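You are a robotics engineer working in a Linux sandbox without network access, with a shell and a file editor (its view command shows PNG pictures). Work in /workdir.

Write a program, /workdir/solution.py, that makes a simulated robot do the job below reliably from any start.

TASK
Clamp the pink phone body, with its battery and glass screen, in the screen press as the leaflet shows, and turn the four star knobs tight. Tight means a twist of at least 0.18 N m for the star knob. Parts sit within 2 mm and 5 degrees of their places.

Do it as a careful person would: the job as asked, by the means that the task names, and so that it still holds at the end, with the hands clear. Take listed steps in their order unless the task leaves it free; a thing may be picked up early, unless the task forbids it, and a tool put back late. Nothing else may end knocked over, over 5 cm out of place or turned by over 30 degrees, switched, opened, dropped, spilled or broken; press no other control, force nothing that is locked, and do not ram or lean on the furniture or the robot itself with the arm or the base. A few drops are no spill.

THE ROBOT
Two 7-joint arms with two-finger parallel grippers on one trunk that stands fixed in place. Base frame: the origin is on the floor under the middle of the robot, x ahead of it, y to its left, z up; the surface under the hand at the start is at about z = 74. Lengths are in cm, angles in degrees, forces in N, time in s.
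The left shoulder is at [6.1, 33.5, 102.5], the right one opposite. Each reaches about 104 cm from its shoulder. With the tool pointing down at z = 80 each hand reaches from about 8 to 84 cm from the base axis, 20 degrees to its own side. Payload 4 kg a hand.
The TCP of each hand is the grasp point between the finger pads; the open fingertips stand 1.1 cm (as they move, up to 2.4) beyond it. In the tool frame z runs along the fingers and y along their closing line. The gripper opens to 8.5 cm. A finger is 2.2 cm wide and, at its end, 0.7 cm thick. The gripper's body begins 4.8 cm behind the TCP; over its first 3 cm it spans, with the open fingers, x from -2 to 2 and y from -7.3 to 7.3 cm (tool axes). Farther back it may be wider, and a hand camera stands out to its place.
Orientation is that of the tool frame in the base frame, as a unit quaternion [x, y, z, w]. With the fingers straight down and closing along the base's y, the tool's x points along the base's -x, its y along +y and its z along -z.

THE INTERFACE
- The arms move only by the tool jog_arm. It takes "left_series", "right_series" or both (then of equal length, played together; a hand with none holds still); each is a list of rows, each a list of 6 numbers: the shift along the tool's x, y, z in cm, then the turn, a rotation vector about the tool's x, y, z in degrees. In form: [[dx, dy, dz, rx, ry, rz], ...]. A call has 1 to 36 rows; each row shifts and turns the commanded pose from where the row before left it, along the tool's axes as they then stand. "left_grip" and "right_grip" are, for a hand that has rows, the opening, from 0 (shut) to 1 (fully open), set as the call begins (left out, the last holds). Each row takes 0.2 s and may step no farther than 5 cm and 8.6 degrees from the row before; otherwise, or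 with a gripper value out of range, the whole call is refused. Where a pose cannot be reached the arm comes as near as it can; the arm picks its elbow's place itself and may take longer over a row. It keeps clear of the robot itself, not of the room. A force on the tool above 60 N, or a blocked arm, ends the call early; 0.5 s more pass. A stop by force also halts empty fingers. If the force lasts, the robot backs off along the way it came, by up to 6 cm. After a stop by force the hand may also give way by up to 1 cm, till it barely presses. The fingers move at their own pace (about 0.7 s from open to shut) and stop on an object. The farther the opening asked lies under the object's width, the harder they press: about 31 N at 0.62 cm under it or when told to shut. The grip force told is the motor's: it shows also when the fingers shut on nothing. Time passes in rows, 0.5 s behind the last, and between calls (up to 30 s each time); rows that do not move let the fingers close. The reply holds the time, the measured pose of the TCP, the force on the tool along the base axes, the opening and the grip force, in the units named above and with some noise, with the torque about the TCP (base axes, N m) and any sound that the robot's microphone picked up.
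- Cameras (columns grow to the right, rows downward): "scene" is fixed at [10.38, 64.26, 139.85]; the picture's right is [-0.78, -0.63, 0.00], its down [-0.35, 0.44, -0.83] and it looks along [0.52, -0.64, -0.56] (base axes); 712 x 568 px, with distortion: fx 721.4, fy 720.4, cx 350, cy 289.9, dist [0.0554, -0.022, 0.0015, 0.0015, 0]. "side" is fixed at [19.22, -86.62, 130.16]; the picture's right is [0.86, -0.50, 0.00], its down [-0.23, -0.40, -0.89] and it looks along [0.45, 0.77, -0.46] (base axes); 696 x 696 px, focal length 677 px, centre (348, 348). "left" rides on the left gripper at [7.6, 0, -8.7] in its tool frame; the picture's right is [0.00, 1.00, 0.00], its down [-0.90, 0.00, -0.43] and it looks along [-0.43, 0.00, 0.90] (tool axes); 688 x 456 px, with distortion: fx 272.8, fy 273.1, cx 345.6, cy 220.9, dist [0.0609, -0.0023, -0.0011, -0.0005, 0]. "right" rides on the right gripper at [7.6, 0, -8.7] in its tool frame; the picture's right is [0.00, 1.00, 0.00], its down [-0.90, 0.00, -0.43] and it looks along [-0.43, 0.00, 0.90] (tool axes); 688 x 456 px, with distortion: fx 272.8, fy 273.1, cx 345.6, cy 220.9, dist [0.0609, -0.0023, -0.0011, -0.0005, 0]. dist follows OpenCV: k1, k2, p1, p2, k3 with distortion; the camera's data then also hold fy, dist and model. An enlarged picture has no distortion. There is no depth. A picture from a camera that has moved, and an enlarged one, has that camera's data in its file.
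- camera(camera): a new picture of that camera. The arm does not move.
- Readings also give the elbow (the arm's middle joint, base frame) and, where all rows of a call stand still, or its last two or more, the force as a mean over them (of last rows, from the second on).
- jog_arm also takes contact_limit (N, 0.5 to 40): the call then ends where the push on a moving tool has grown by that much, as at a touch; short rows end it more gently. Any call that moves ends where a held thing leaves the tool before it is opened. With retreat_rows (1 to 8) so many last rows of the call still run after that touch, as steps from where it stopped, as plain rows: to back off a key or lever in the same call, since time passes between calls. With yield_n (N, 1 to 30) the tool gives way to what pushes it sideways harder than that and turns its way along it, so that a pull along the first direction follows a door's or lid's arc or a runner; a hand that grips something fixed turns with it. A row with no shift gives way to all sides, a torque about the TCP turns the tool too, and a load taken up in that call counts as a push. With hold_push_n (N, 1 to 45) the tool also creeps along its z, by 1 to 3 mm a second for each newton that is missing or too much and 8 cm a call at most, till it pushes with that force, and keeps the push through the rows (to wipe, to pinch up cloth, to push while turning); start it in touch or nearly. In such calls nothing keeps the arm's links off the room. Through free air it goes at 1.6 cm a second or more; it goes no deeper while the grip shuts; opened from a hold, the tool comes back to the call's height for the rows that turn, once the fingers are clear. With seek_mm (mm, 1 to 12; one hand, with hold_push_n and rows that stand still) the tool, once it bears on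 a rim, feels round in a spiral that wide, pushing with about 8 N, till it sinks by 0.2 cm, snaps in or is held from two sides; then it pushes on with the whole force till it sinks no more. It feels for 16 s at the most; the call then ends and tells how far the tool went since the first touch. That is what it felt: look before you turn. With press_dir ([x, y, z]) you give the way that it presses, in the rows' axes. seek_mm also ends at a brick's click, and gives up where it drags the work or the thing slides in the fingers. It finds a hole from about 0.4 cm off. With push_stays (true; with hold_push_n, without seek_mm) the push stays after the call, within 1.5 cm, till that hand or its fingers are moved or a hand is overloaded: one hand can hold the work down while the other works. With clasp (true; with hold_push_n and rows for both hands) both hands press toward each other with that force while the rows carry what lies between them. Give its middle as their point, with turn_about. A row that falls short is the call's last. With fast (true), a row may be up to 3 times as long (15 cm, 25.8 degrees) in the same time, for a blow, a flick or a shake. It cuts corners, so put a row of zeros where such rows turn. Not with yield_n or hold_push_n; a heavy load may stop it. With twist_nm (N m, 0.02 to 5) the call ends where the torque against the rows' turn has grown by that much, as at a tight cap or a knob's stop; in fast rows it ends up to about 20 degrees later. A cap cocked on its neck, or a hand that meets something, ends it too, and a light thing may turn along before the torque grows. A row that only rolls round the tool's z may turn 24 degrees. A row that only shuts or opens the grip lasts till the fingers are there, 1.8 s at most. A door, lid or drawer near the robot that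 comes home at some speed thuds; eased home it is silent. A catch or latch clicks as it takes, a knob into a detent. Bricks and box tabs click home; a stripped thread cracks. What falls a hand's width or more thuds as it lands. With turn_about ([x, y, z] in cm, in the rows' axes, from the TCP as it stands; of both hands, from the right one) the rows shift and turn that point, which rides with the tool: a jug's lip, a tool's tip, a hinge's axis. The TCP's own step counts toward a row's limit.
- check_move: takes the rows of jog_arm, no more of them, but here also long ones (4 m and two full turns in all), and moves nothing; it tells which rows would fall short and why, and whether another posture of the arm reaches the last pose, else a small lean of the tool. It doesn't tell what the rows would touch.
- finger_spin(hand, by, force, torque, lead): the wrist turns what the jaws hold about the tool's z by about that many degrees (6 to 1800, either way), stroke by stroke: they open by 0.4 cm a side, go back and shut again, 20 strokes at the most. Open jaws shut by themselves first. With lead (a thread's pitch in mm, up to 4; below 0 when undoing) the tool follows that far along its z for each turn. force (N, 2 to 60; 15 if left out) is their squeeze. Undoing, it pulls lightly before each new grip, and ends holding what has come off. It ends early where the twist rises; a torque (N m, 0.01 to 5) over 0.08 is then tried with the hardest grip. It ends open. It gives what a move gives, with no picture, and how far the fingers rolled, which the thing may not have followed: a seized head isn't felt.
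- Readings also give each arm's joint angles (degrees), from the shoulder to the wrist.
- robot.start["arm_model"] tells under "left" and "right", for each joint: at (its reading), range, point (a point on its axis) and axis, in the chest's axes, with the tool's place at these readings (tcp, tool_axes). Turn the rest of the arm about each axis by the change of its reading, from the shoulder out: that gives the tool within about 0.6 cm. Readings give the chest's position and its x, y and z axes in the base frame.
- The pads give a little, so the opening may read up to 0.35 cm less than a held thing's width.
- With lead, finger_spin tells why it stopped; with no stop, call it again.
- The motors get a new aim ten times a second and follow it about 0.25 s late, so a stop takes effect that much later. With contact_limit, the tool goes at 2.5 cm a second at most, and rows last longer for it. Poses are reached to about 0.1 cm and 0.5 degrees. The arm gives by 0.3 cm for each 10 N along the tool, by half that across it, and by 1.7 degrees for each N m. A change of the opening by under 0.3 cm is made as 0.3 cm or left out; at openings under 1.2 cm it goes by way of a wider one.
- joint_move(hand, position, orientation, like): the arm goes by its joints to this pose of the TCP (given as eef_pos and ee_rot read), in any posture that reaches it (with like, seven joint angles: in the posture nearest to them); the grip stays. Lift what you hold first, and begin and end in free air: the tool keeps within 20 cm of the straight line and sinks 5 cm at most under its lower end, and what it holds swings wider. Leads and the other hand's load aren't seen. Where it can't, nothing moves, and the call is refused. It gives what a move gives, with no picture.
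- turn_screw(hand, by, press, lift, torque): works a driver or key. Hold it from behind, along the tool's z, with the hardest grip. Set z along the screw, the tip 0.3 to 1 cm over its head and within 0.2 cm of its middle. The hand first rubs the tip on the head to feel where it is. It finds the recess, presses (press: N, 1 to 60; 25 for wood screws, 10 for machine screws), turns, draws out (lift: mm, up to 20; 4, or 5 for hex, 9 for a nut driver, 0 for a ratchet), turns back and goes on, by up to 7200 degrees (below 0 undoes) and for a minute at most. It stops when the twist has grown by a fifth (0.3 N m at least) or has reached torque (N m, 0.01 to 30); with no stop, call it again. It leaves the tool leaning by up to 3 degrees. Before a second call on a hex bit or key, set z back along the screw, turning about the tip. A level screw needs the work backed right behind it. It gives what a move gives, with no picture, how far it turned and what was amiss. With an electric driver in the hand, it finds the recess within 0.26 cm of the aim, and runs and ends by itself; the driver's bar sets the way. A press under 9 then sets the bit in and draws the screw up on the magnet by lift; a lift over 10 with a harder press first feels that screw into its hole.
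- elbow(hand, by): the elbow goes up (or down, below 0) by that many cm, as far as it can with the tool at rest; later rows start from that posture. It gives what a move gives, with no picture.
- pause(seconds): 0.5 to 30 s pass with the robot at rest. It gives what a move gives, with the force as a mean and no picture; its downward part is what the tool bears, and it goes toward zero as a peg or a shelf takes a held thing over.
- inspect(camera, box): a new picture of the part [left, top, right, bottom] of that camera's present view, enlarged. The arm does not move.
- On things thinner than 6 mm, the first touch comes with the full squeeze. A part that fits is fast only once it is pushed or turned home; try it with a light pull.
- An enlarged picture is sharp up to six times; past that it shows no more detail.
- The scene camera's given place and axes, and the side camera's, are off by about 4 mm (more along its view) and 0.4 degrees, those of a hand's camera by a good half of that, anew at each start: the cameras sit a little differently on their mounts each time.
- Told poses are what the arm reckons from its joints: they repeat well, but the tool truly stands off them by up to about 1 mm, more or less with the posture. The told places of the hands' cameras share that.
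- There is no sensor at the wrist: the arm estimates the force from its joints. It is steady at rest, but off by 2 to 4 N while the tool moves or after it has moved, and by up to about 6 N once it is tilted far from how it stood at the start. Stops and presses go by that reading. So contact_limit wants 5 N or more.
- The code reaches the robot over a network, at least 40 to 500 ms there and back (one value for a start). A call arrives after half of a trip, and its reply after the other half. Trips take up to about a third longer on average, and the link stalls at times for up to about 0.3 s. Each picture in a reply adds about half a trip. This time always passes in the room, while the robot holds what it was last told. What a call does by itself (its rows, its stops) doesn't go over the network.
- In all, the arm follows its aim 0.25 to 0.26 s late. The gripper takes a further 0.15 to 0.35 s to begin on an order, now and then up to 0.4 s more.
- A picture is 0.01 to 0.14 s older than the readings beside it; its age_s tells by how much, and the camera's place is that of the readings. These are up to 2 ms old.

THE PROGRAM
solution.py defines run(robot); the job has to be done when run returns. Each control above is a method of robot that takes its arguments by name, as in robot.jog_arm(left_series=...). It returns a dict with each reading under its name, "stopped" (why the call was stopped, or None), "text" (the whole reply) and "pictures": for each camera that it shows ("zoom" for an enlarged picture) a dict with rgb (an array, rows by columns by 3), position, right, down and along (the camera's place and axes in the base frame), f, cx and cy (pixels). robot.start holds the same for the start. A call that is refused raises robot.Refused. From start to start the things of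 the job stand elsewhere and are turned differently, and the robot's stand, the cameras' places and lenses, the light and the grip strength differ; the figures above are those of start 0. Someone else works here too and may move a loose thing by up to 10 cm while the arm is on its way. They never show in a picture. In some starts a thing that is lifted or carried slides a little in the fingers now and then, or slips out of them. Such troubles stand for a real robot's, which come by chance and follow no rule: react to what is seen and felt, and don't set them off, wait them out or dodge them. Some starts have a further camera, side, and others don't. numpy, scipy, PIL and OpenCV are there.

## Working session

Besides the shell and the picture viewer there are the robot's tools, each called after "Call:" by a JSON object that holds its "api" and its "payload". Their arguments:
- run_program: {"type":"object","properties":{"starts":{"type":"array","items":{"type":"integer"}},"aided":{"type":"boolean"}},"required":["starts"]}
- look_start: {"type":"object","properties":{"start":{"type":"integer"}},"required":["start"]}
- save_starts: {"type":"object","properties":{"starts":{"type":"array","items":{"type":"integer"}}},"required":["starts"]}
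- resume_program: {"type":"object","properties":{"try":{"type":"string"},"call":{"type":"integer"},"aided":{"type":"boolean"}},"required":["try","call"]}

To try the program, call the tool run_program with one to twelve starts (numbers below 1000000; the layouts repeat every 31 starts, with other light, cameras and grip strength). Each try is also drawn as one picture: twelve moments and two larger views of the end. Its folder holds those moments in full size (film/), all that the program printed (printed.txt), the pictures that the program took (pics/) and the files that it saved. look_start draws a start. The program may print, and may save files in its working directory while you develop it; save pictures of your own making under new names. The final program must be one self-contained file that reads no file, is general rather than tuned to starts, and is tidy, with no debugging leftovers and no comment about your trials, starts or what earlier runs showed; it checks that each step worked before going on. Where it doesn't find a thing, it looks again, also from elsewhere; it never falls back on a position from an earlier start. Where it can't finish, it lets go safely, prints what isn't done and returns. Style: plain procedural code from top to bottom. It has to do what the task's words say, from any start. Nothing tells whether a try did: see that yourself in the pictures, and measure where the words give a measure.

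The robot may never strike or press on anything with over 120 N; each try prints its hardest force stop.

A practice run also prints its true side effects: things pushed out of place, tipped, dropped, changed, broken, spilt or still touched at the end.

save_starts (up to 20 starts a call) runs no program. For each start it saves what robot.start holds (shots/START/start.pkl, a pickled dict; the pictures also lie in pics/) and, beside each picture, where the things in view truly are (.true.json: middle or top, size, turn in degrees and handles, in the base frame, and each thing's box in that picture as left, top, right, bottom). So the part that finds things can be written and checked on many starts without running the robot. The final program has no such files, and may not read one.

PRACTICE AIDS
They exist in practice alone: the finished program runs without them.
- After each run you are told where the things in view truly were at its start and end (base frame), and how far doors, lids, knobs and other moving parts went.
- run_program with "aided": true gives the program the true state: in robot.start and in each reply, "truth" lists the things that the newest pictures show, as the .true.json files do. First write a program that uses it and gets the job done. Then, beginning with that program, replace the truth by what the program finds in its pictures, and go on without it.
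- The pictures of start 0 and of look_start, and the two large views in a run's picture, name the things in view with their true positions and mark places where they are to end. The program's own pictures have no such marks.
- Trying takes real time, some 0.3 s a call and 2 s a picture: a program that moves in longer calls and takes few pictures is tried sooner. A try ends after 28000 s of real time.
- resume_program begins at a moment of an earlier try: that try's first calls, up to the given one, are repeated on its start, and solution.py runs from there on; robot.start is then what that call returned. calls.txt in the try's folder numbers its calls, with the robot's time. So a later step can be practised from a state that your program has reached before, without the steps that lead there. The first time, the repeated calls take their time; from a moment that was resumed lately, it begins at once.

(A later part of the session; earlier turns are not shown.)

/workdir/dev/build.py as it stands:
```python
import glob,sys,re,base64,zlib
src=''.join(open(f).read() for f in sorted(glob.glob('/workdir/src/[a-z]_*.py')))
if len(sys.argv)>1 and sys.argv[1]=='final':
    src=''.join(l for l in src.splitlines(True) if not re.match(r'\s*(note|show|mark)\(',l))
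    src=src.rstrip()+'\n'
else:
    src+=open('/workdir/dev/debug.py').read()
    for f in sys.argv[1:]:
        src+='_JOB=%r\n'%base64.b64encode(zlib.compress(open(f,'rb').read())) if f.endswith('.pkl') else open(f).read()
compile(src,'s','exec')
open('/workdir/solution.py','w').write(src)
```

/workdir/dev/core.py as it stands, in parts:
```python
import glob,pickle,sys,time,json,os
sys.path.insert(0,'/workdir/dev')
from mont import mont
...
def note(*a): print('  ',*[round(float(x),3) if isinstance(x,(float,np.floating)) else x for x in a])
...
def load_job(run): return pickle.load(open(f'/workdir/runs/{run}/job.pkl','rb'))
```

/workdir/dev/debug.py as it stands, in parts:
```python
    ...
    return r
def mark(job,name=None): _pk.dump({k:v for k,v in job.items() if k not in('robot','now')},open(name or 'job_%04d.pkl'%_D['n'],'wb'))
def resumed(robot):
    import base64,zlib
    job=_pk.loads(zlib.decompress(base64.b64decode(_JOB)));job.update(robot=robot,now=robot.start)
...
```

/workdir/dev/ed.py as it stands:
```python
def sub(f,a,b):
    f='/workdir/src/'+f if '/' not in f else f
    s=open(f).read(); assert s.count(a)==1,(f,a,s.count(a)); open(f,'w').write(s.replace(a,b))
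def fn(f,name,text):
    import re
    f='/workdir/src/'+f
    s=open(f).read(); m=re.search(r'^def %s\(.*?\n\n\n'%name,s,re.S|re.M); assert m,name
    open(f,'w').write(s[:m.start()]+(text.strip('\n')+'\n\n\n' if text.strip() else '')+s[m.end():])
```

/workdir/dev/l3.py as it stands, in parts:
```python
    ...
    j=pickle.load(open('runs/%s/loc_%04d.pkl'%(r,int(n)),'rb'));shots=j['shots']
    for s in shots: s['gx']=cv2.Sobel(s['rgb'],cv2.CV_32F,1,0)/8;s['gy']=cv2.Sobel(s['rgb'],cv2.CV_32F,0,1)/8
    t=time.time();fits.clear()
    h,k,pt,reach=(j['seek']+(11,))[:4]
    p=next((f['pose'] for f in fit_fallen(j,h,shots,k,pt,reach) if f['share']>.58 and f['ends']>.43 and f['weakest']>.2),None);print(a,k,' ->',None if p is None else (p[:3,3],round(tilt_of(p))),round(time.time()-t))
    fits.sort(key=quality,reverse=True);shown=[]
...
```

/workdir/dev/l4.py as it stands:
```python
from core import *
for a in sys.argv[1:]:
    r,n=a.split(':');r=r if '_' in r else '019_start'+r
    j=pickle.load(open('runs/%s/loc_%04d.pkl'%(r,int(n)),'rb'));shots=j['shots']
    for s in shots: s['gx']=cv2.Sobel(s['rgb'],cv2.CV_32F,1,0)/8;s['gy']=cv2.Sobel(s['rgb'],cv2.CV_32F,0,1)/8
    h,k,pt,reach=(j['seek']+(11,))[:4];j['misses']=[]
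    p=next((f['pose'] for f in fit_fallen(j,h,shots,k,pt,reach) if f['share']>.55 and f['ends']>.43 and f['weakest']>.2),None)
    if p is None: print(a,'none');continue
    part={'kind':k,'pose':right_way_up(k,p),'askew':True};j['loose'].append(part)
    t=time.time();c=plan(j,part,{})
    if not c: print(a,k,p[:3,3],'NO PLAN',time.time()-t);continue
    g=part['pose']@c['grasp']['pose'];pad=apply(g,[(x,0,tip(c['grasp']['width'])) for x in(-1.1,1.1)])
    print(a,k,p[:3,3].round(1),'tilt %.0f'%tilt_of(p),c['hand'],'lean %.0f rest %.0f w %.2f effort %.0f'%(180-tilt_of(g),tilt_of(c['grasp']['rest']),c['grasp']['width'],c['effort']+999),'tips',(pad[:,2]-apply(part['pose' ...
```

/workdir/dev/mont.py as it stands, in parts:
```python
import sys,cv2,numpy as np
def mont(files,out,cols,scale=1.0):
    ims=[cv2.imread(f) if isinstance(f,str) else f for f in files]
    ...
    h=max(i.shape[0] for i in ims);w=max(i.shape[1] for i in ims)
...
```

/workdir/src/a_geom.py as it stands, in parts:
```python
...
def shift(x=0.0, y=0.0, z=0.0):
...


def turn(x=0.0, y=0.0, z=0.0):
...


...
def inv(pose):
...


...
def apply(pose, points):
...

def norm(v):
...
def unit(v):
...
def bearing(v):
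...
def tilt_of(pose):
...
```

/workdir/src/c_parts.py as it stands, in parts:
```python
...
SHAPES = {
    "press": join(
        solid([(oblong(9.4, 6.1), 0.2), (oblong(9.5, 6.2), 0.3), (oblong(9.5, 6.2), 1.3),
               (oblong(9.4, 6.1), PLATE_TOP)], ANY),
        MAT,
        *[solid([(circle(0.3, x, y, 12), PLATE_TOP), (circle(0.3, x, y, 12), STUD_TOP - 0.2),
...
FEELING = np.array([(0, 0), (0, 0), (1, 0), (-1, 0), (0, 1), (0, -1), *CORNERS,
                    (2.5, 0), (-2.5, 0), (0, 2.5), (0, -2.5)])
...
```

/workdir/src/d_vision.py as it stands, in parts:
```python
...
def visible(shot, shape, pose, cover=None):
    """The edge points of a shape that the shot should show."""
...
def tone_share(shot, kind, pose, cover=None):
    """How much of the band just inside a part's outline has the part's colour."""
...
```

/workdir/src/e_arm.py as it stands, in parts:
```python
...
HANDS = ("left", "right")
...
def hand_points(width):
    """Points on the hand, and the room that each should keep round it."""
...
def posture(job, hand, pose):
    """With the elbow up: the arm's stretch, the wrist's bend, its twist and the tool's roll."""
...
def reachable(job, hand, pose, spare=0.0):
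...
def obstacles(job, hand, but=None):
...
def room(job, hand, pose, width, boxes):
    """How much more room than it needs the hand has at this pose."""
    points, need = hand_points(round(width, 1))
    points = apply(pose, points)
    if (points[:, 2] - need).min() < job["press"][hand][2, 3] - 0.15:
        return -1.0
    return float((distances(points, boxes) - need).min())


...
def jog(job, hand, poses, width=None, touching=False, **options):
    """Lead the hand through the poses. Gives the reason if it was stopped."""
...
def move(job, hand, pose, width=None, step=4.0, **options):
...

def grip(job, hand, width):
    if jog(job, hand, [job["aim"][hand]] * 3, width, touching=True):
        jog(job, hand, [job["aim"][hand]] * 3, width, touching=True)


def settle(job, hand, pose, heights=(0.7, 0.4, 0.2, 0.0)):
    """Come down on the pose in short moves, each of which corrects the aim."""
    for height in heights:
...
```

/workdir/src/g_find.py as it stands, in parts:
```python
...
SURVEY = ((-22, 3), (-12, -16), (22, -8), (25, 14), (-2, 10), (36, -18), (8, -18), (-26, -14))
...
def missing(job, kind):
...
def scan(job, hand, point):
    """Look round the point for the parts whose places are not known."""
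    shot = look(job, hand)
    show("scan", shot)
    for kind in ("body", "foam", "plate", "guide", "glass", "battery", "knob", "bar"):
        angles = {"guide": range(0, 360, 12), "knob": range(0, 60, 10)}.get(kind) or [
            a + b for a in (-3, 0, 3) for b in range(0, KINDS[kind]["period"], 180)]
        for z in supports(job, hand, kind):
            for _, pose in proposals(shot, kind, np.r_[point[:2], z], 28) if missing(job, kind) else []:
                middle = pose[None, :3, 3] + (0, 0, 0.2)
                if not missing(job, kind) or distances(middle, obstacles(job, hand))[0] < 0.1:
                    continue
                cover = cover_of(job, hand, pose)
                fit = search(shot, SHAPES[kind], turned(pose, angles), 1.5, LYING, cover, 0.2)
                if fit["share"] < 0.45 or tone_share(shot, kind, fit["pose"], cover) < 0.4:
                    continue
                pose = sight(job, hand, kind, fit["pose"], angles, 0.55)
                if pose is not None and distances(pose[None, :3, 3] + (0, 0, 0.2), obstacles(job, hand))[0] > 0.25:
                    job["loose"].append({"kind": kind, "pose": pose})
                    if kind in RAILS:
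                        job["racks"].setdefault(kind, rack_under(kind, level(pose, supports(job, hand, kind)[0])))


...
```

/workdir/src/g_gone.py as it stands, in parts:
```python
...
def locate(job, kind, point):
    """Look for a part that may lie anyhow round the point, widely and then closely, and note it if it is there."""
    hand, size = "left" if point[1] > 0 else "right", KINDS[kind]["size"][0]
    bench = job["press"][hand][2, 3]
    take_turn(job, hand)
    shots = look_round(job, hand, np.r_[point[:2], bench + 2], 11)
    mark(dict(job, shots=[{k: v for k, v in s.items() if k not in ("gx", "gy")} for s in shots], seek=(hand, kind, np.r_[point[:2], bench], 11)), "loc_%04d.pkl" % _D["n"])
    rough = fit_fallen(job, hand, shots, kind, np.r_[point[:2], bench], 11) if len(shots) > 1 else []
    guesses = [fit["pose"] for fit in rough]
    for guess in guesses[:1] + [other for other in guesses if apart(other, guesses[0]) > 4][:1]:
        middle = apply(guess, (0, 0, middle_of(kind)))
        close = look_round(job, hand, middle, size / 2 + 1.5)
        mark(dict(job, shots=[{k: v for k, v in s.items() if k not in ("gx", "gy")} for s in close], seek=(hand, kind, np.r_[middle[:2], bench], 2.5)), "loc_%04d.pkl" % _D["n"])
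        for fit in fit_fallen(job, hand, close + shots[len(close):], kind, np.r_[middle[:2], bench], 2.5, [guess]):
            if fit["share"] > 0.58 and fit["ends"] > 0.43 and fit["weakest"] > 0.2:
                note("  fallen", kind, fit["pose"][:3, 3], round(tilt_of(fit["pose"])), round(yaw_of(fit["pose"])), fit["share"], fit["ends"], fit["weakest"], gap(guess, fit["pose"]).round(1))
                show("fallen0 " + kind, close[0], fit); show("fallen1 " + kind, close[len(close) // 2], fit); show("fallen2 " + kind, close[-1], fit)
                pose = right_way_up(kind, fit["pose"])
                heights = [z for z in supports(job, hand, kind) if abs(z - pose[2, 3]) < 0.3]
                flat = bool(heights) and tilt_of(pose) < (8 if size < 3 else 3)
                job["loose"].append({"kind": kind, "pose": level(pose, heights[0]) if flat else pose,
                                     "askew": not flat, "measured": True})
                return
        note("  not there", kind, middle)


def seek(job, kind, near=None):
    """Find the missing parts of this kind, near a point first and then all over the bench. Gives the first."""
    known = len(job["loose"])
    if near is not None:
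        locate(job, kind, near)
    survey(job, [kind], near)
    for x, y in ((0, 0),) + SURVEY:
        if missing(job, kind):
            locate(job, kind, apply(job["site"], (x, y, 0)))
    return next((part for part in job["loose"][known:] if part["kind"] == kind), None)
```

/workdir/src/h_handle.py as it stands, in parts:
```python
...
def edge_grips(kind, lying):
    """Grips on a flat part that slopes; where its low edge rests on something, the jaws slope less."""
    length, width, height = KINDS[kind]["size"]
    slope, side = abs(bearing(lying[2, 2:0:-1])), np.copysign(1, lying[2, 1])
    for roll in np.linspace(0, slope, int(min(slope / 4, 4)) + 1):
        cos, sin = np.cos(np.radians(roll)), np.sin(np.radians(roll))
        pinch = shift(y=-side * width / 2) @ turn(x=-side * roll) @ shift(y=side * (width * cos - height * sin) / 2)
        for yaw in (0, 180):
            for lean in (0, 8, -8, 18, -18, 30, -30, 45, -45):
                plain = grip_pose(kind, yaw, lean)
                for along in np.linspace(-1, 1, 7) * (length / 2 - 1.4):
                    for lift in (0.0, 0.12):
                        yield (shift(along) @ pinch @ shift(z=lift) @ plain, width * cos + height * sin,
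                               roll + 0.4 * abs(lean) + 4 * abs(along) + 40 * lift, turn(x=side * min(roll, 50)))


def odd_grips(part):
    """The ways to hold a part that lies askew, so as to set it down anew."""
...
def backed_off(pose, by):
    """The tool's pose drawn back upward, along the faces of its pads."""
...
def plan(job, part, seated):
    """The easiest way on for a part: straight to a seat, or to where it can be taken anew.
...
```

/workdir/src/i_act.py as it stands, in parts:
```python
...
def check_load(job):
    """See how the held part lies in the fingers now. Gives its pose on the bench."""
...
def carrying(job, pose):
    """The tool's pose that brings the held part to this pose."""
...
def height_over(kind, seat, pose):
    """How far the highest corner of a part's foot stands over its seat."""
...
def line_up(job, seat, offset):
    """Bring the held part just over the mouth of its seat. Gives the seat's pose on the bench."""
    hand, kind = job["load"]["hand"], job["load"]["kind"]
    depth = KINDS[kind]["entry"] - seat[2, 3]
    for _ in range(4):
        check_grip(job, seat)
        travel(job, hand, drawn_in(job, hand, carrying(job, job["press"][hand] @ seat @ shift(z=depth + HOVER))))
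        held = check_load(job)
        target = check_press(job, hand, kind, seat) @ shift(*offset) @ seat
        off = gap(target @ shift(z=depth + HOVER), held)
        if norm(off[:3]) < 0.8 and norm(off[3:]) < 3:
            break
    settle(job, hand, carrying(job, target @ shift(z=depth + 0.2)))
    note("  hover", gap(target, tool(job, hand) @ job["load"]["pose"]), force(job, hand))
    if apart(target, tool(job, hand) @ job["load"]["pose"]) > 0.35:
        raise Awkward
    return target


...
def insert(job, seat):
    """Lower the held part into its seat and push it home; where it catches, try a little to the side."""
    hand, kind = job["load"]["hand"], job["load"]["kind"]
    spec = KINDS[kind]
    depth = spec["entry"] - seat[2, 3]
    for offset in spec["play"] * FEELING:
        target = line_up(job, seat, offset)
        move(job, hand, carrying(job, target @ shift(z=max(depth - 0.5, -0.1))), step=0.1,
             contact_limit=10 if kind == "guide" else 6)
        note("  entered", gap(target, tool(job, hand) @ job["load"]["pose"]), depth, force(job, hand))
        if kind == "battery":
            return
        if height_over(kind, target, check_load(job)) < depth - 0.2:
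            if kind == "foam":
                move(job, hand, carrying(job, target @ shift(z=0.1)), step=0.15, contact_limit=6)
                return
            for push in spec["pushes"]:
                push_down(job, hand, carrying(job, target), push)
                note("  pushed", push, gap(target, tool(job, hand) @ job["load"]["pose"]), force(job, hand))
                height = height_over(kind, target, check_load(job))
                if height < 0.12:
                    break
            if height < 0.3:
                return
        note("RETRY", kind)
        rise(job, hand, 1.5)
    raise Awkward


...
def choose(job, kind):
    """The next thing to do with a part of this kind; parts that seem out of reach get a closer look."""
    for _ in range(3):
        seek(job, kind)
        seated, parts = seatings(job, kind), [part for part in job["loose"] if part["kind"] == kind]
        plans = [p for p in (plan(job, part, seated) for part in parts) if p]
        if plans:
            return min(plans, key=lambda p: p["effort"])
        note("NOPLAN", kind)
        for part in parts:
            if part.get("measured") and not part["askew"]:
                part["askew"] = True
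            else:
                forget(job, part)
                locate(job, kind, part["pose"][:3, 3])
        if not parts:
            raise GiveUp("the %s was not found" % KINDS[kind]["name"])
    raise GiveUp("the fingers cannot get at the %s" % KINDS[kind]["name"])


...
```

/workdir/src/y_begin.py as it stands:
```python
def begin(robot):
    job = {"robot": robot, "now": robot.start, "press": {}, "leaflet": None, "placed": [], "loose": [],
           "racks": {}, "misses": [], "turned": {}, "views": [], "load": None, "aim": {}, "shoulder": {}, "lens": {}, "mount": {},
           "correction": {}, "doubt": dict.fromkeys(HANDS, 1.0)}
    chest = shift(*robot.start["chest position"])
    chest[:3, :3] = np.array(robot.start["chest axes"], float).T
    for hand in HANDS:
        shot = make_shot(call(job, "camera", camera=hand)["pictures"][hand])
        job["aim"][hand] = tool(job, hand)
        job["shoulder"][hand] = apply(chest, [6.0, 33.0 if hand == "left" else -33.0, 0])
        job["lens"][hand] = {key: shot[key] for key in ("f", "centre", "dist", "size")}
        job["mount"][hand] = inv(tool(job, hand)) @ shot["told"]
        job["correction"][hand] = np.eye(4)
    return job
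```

View /workdir/view/a.png

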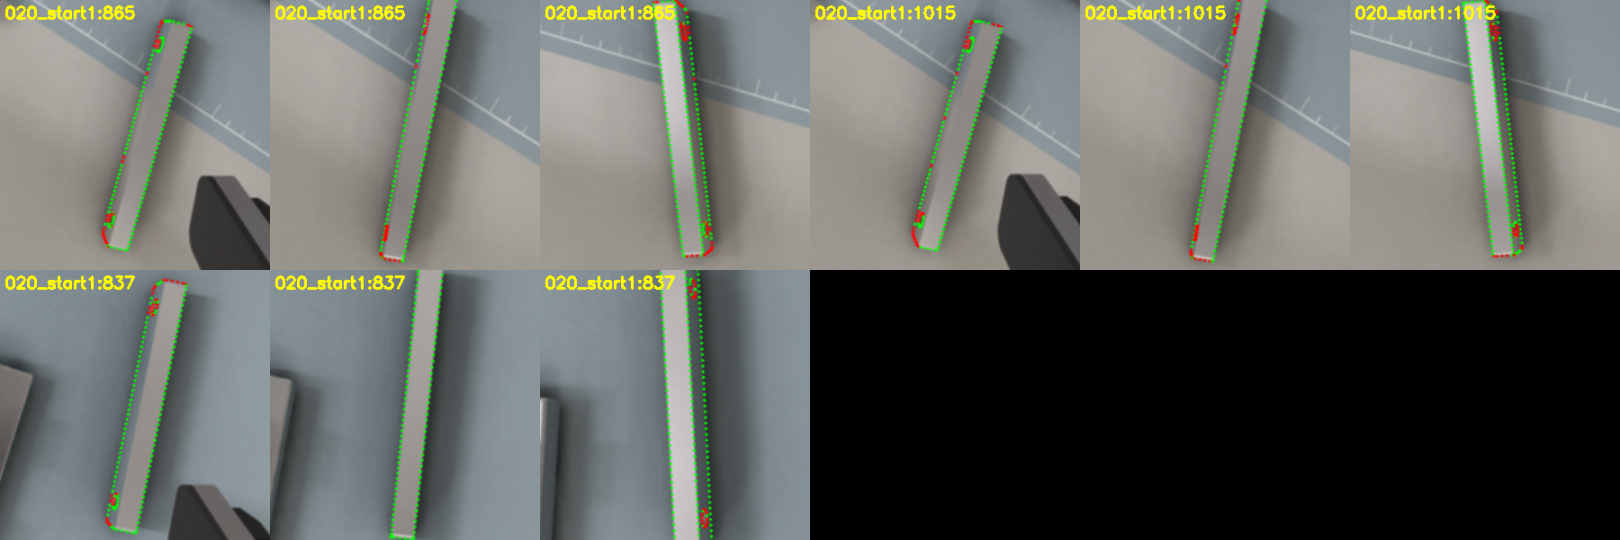

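```bash
cd /workdir; cat > /tmp/e1.py <<'E'
import sys;sys.path.insert(0,'/workdir/dev')
from ed import *
sub('g_gone.py','''fit["share"] > 0.58 and fit["ends"] > 0.43 and fit["weakest"] > 0.2:''','''fit["share"] > 0.58 and fit["share"] + 2 * fit["ends"] > 1.52 and fit["weakest"] > 0.2:''')
sub('h_handle.py','''                    for lift in (0.0, 0.12):
                        yield (shift(along) @ pinch @ shift(z=lift) @ plain, width * cos + height * sin,
                               roll + 0.4 * abs(lean) + 4 * abs(along) + 40 * lift, turn(x=side * min(roll, 50)))''','''                    for lift in (0.0, 0.12):
                        yield (shift(along) @ pinch @ shift(z=lift + (roll > 60) * (width * sin - 0.9)) @ plain,
                               width * cos + height * sin, roll + 0.4 * abs(lean) + 4 * abs(along) + 40 * lift,
                               turn(x=side * min(roll, 48)))''')
sub('i_act.py','''    for offset in spec["play"] * FEELING:
        target = line_up(job, seat, offset)
        move(job, hand, carrying(job, target @ shift(z=max(depth - 0.5, -0.1))), step=0.1,''','''    drift = np.zeros(2)
    for offset in spec["play"] * FEELING:
        target = line_up(job, seat, offset + drift)
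        move(job, hand, carrying(job, target @ shift(z=max(depth - 0.5, -0.1))), step=0.1,''')
sub('i_act.py','''        if height_over(kind, target, check_load(job)) < depth - 0.2:
''','''        held = check_load(job)
        if height_over(kind, target, held) < depth - 0.2:
''')
sub('i_act.py','''        note("RETRY", kind)
''','''        elif kind not in ("guide", "bar") and tilt_of(inv(target) @ held) > 1:
            drift += 0.08 * unit((seat @ inv(target) @ held)[:2, 2])
        note("RETRY", kind, drift)
''')
sub('i_act.py','''where it catches, try a little to the side."""''','''where it catches, try a little to the side.

    A flat part that catches at one end tilts up there, and so shows which way it has to go.
    """''')
sub('g_find.py','''                if fit["share"] < 0.45 or tone_share(shot, kind, fit["pose"], cover) < 0.4:
''','''                unhidden = visible(shot, SHAPES[kind], fit["pose"])["length"].sum()
                if (fit["share"] < 0.45 or fit["length"] < 0.6 * unhidden
                        or tone_share(shot, kind, fit["pose"], cover) < 0.4):
''')
sub('g_gone.py','''    for x, y in ((0, 0),) + SURVEY:
        if missing(job, kind):
            locate(job, kind, apply(job["site"], (x, y, 0)))
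''','''    places = apply(job["site"], [(x, y, 0) for x in range(-38, 39, 19) for y in (-23, -6, 11)])
    for place in places[np.argsort(norm(places - (job["site"][:3, 3] if near is None else near)))]:
        if missing(job, kind):
            locate(job, kind, place)
''')
fn('e_arm.py','grip','''
def grip(job, hand, width):
    """Set the fingers; a stop halts them, so the order is given again."""
    for _ in range(4):
        if not jog(job, hand, [job["aim"][hand]] * 3, width, touching=True):
            return
''')
sub('e_arm.py','''    points, need = hand_points(round(width, 1))
''','''    points, need = hand_points(round(width, 1))
    need = np.maximum(job["caution"] * need, 0.1)
''')
sub('y_begin.py','''"correction": {},''','''"correction": {}, "caution": 1.0,''')
sub('i_act.py','''        plans = [p for p in (plan(job, part, seated) for part in parts) if p]
        if plans:
            return min(plans, key=lambda p: p["effort"])
''','''        for caution in (1.0, 0.3)[:attempt + 1]:
            plans = [p for p in (plan(dict(job, caution=caution), part, seated) for part in parts) if p]
            if plans:
                return min(plans, key=lambda p: p["effort"])
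''')
sub('i_act.py','''    for _ in range(3):
        seek(job, kind)''','''    for attempt in range(3):
        seek(job, kind)''')
E
python /tmp/e1.py; sed -i "s/f\['ends'\]>.43/f['share']+2*f['ends']>1.52/" dev/l3.py dev/l4.py; sed -i "s/c=plan(j,part,{})/j['caution']=1;c=plan(j,part,{}) or plan(dict(j,caution=.3),part,{})/" dev/l4.py; ls runs/020_start11/loc_10*; python dev/l4.py 020_start11:1028 020_start1:865 020_start1:837
```

```text
ls: cannot access 'runs/020_start11/loc_10*': No such file or directory
Traceback (most recent call last):
  File "/workdir/dev/l4.py", line 4, in <module>
    j=pickle.load(open('runs/%s/loc_%04d.pkl'%(r,int(n)),'rb'));shots=j['shots']
                  ~~~~^^^^^^^^^^^^^^^^^^^^^^^^^^^^^^^^^^^^^^^^
FileNotFoundError: [Errno 2] No such file or directory: 'runs/020_start11/loc_1028.pkl'
```

```bash
cd /workdir; ls runs/020_start11/*.pkl | tail -5; df -h . | tail -1; du -sh runs; python dev/l4.py 020_start1:865 020_start1:837; cat > dev/l5.py <<'E'
from core import *
j=load_job('020_start11');j['misses']=[]
part=[p for p in j['loose']];print([(p['kind'],p['pose'][:3,3]) for p in part])
j['loose']=[]
part={'kind':'knob','pose':shift(73.41,8.32,76.0)@turn(z=76)@turn(x=180),'askew':True};j['loose'].append(part)
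for c in (1,.3,0):
    j['caution']=c;p=plan(j,part,{});print(c,p and (p['hand'],p['effort']+999,180-tilt_of(part['pose']@p['grasp']['pose'])))
E
python dev/l5.py
```

```text
runs/020_start11/loc_0553.pkl
runs/020_start11/loc_0616.pkl
runs/020_start11/loc_0622.pkl
runs/020_start11/loc_0645.pkl
runs/020_start11/loc_0651.pkl
/dev/vda        252G  3.4G   78G   5% /
1.9G	runs
020_start1:865 bar [ 49.9 -11.8  74.9] tilt 90 right lean 22 rest 48 w 1.62 effort 73 tips [0.87 0.87] t 0 700
020_start1:837 bar [ 71.9 -19.6  75. ] tilt 90 right lean 22 rest 48 w 1.62 effort 73 tips [0.87 0.87] t 0 700
[('knob', array([73.408,  8.31 , 76.006]))]
1 None
0.3 None
0 None
```

```bash
cd /workdir; cat > /tmp/e1.py <<'E'
import sys;sys.path.insert(0,'/workdir/dev')
from ed import *
sub('h_handle.py','''    for roll in np.linspace(0, slope, int(min(slope / 4, 4)) + 1):''','''    for roll in [90] if slope > 60 else np.linspace(0, slope, int(min(slope / 4, 4)) + 1):''')
E
python /tmp/e1.py; cat >> dev/l5.py <<'E'
j['caution']=.3
for hand in HANDS:
    boxes=obstacles(j,hand,part);rows=[]
    for g in odd_grips(part):
        p=part['pose']@g['pose']
        rows.append((reachable(j,hand,p) and reachable(j,hand,backed_off(p,2)),room(j,hand,p,3.8,boxes),180-tilt_of(p),bearing(p[:3,2]),bearing(p[:3,1]),posture(j,hand,p)[0]))
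    rows=np.array(rows);r=rows[rows[:,0]>0];print(hand,len(rows),len(r));print(r[np.argsort(-r[:,1])][:5]);r=rows[rows[:,1]>0];print(len(r));print(r[np.argsort(r[:,5])][:5])
print(j['leaflet'][:3,3],j['press']['left'][:3,3],[(k,s[:3,3]) for k,s in j['placed'] if k=='knob'])
E
python dev/l5.py
```

```text
[('knob', array([73.408,  8.31 , 76.006]))]
1 None
0.3 None
0 None
left 608 216
[[   1.      -0.412    0.     -14.    -104.      71.985]
 [   1.      -0.416    0.     -14.     -59.      72.426]
 [   1.      -0.416    0.     -14.     121.      72.426]
 [   1.      -0.467    0.     -14.    -104.      71.961]
 [   1.      -0.469    6.     -14.    -104.      69.246]]
6
[[   0.       0.23     0.     -14.      76.      72.679]
 [   0.       0.23     0.     -14.    -104.      72.679]
 [   0.       0.586    6.     166.    -104.      76.083]
 [   0.       0.586    6.     166.      76.      76.083]
 [   0.       0.567   12.     166.      76.      79.426]]
right 608 103
[[   1.      -0.896   42.     -14.      76.      65.853]
 [   1.      -0.896   42.     -14.    -104.      65.853]
 [   1.      -0.927   18.      31.     -59.      69.656]
 [   1.      -0.927   30.     -14.    -104.      68.892]
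 [   1.      -0.929   24.     -14.      76.      70.37 ]]
6
[[   0.       0.199    0.     -14.      76.      79.75 ]
 [   0.       0.199    0.     -14.    -104.      79.75 ]
 [   0.       0.532    6.     166.    -104.      82.198]
 [   0.       0.532    6.     166.      76.      82.198]
 [   0.       0.513   12.     166.      76.      84.663]]
[85.578  9.225 73.818] [65.456  4.948 73.911] [('knob', array([-3.6,  4.8,  5.7])), ('knob', array([ 3.6, -4.8,  5.7])), ('knob', array([-3.6, -4.8,  5.7]))]
```

```bash
cd /workdir; rm -f runs/019_start*/loc_09* runs/019_start*/loc_10[0-3]* runs/020_start*/loc_09*; python - <<'E'
s=open('dev/debug.py').read()
s=s.replace("def mark(job,name=None): _pk","def mark(job,name=None):\n    if 'shots' in job: job=dict(job,shots=[dict(s,rgb=cv2.imencode('.jpg',np.clip(s['rgb'],0,255).astype(np.uint8),[1,95])[1]) for s in job['shots']])\n    _pk")
open('dev/debug.py','w').write(s)
for f in('dev/l3.py','dev/l4.py'):
    s=open(f).read()
    s=s.replace("    for s in shots: s['gx']","    for s in shots: s['rgb']=s['rgb'] if s['rgb'].ndim==3 else cv2.imdecode(s['rgb'],1).astype(np.float32);s['gx']")
    open(f,'w').write(s)
E
python dev/build.py; python -m pyflakes solution.py 2>&1 | head
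```

```text
python3.13: No module named pyflakes
```

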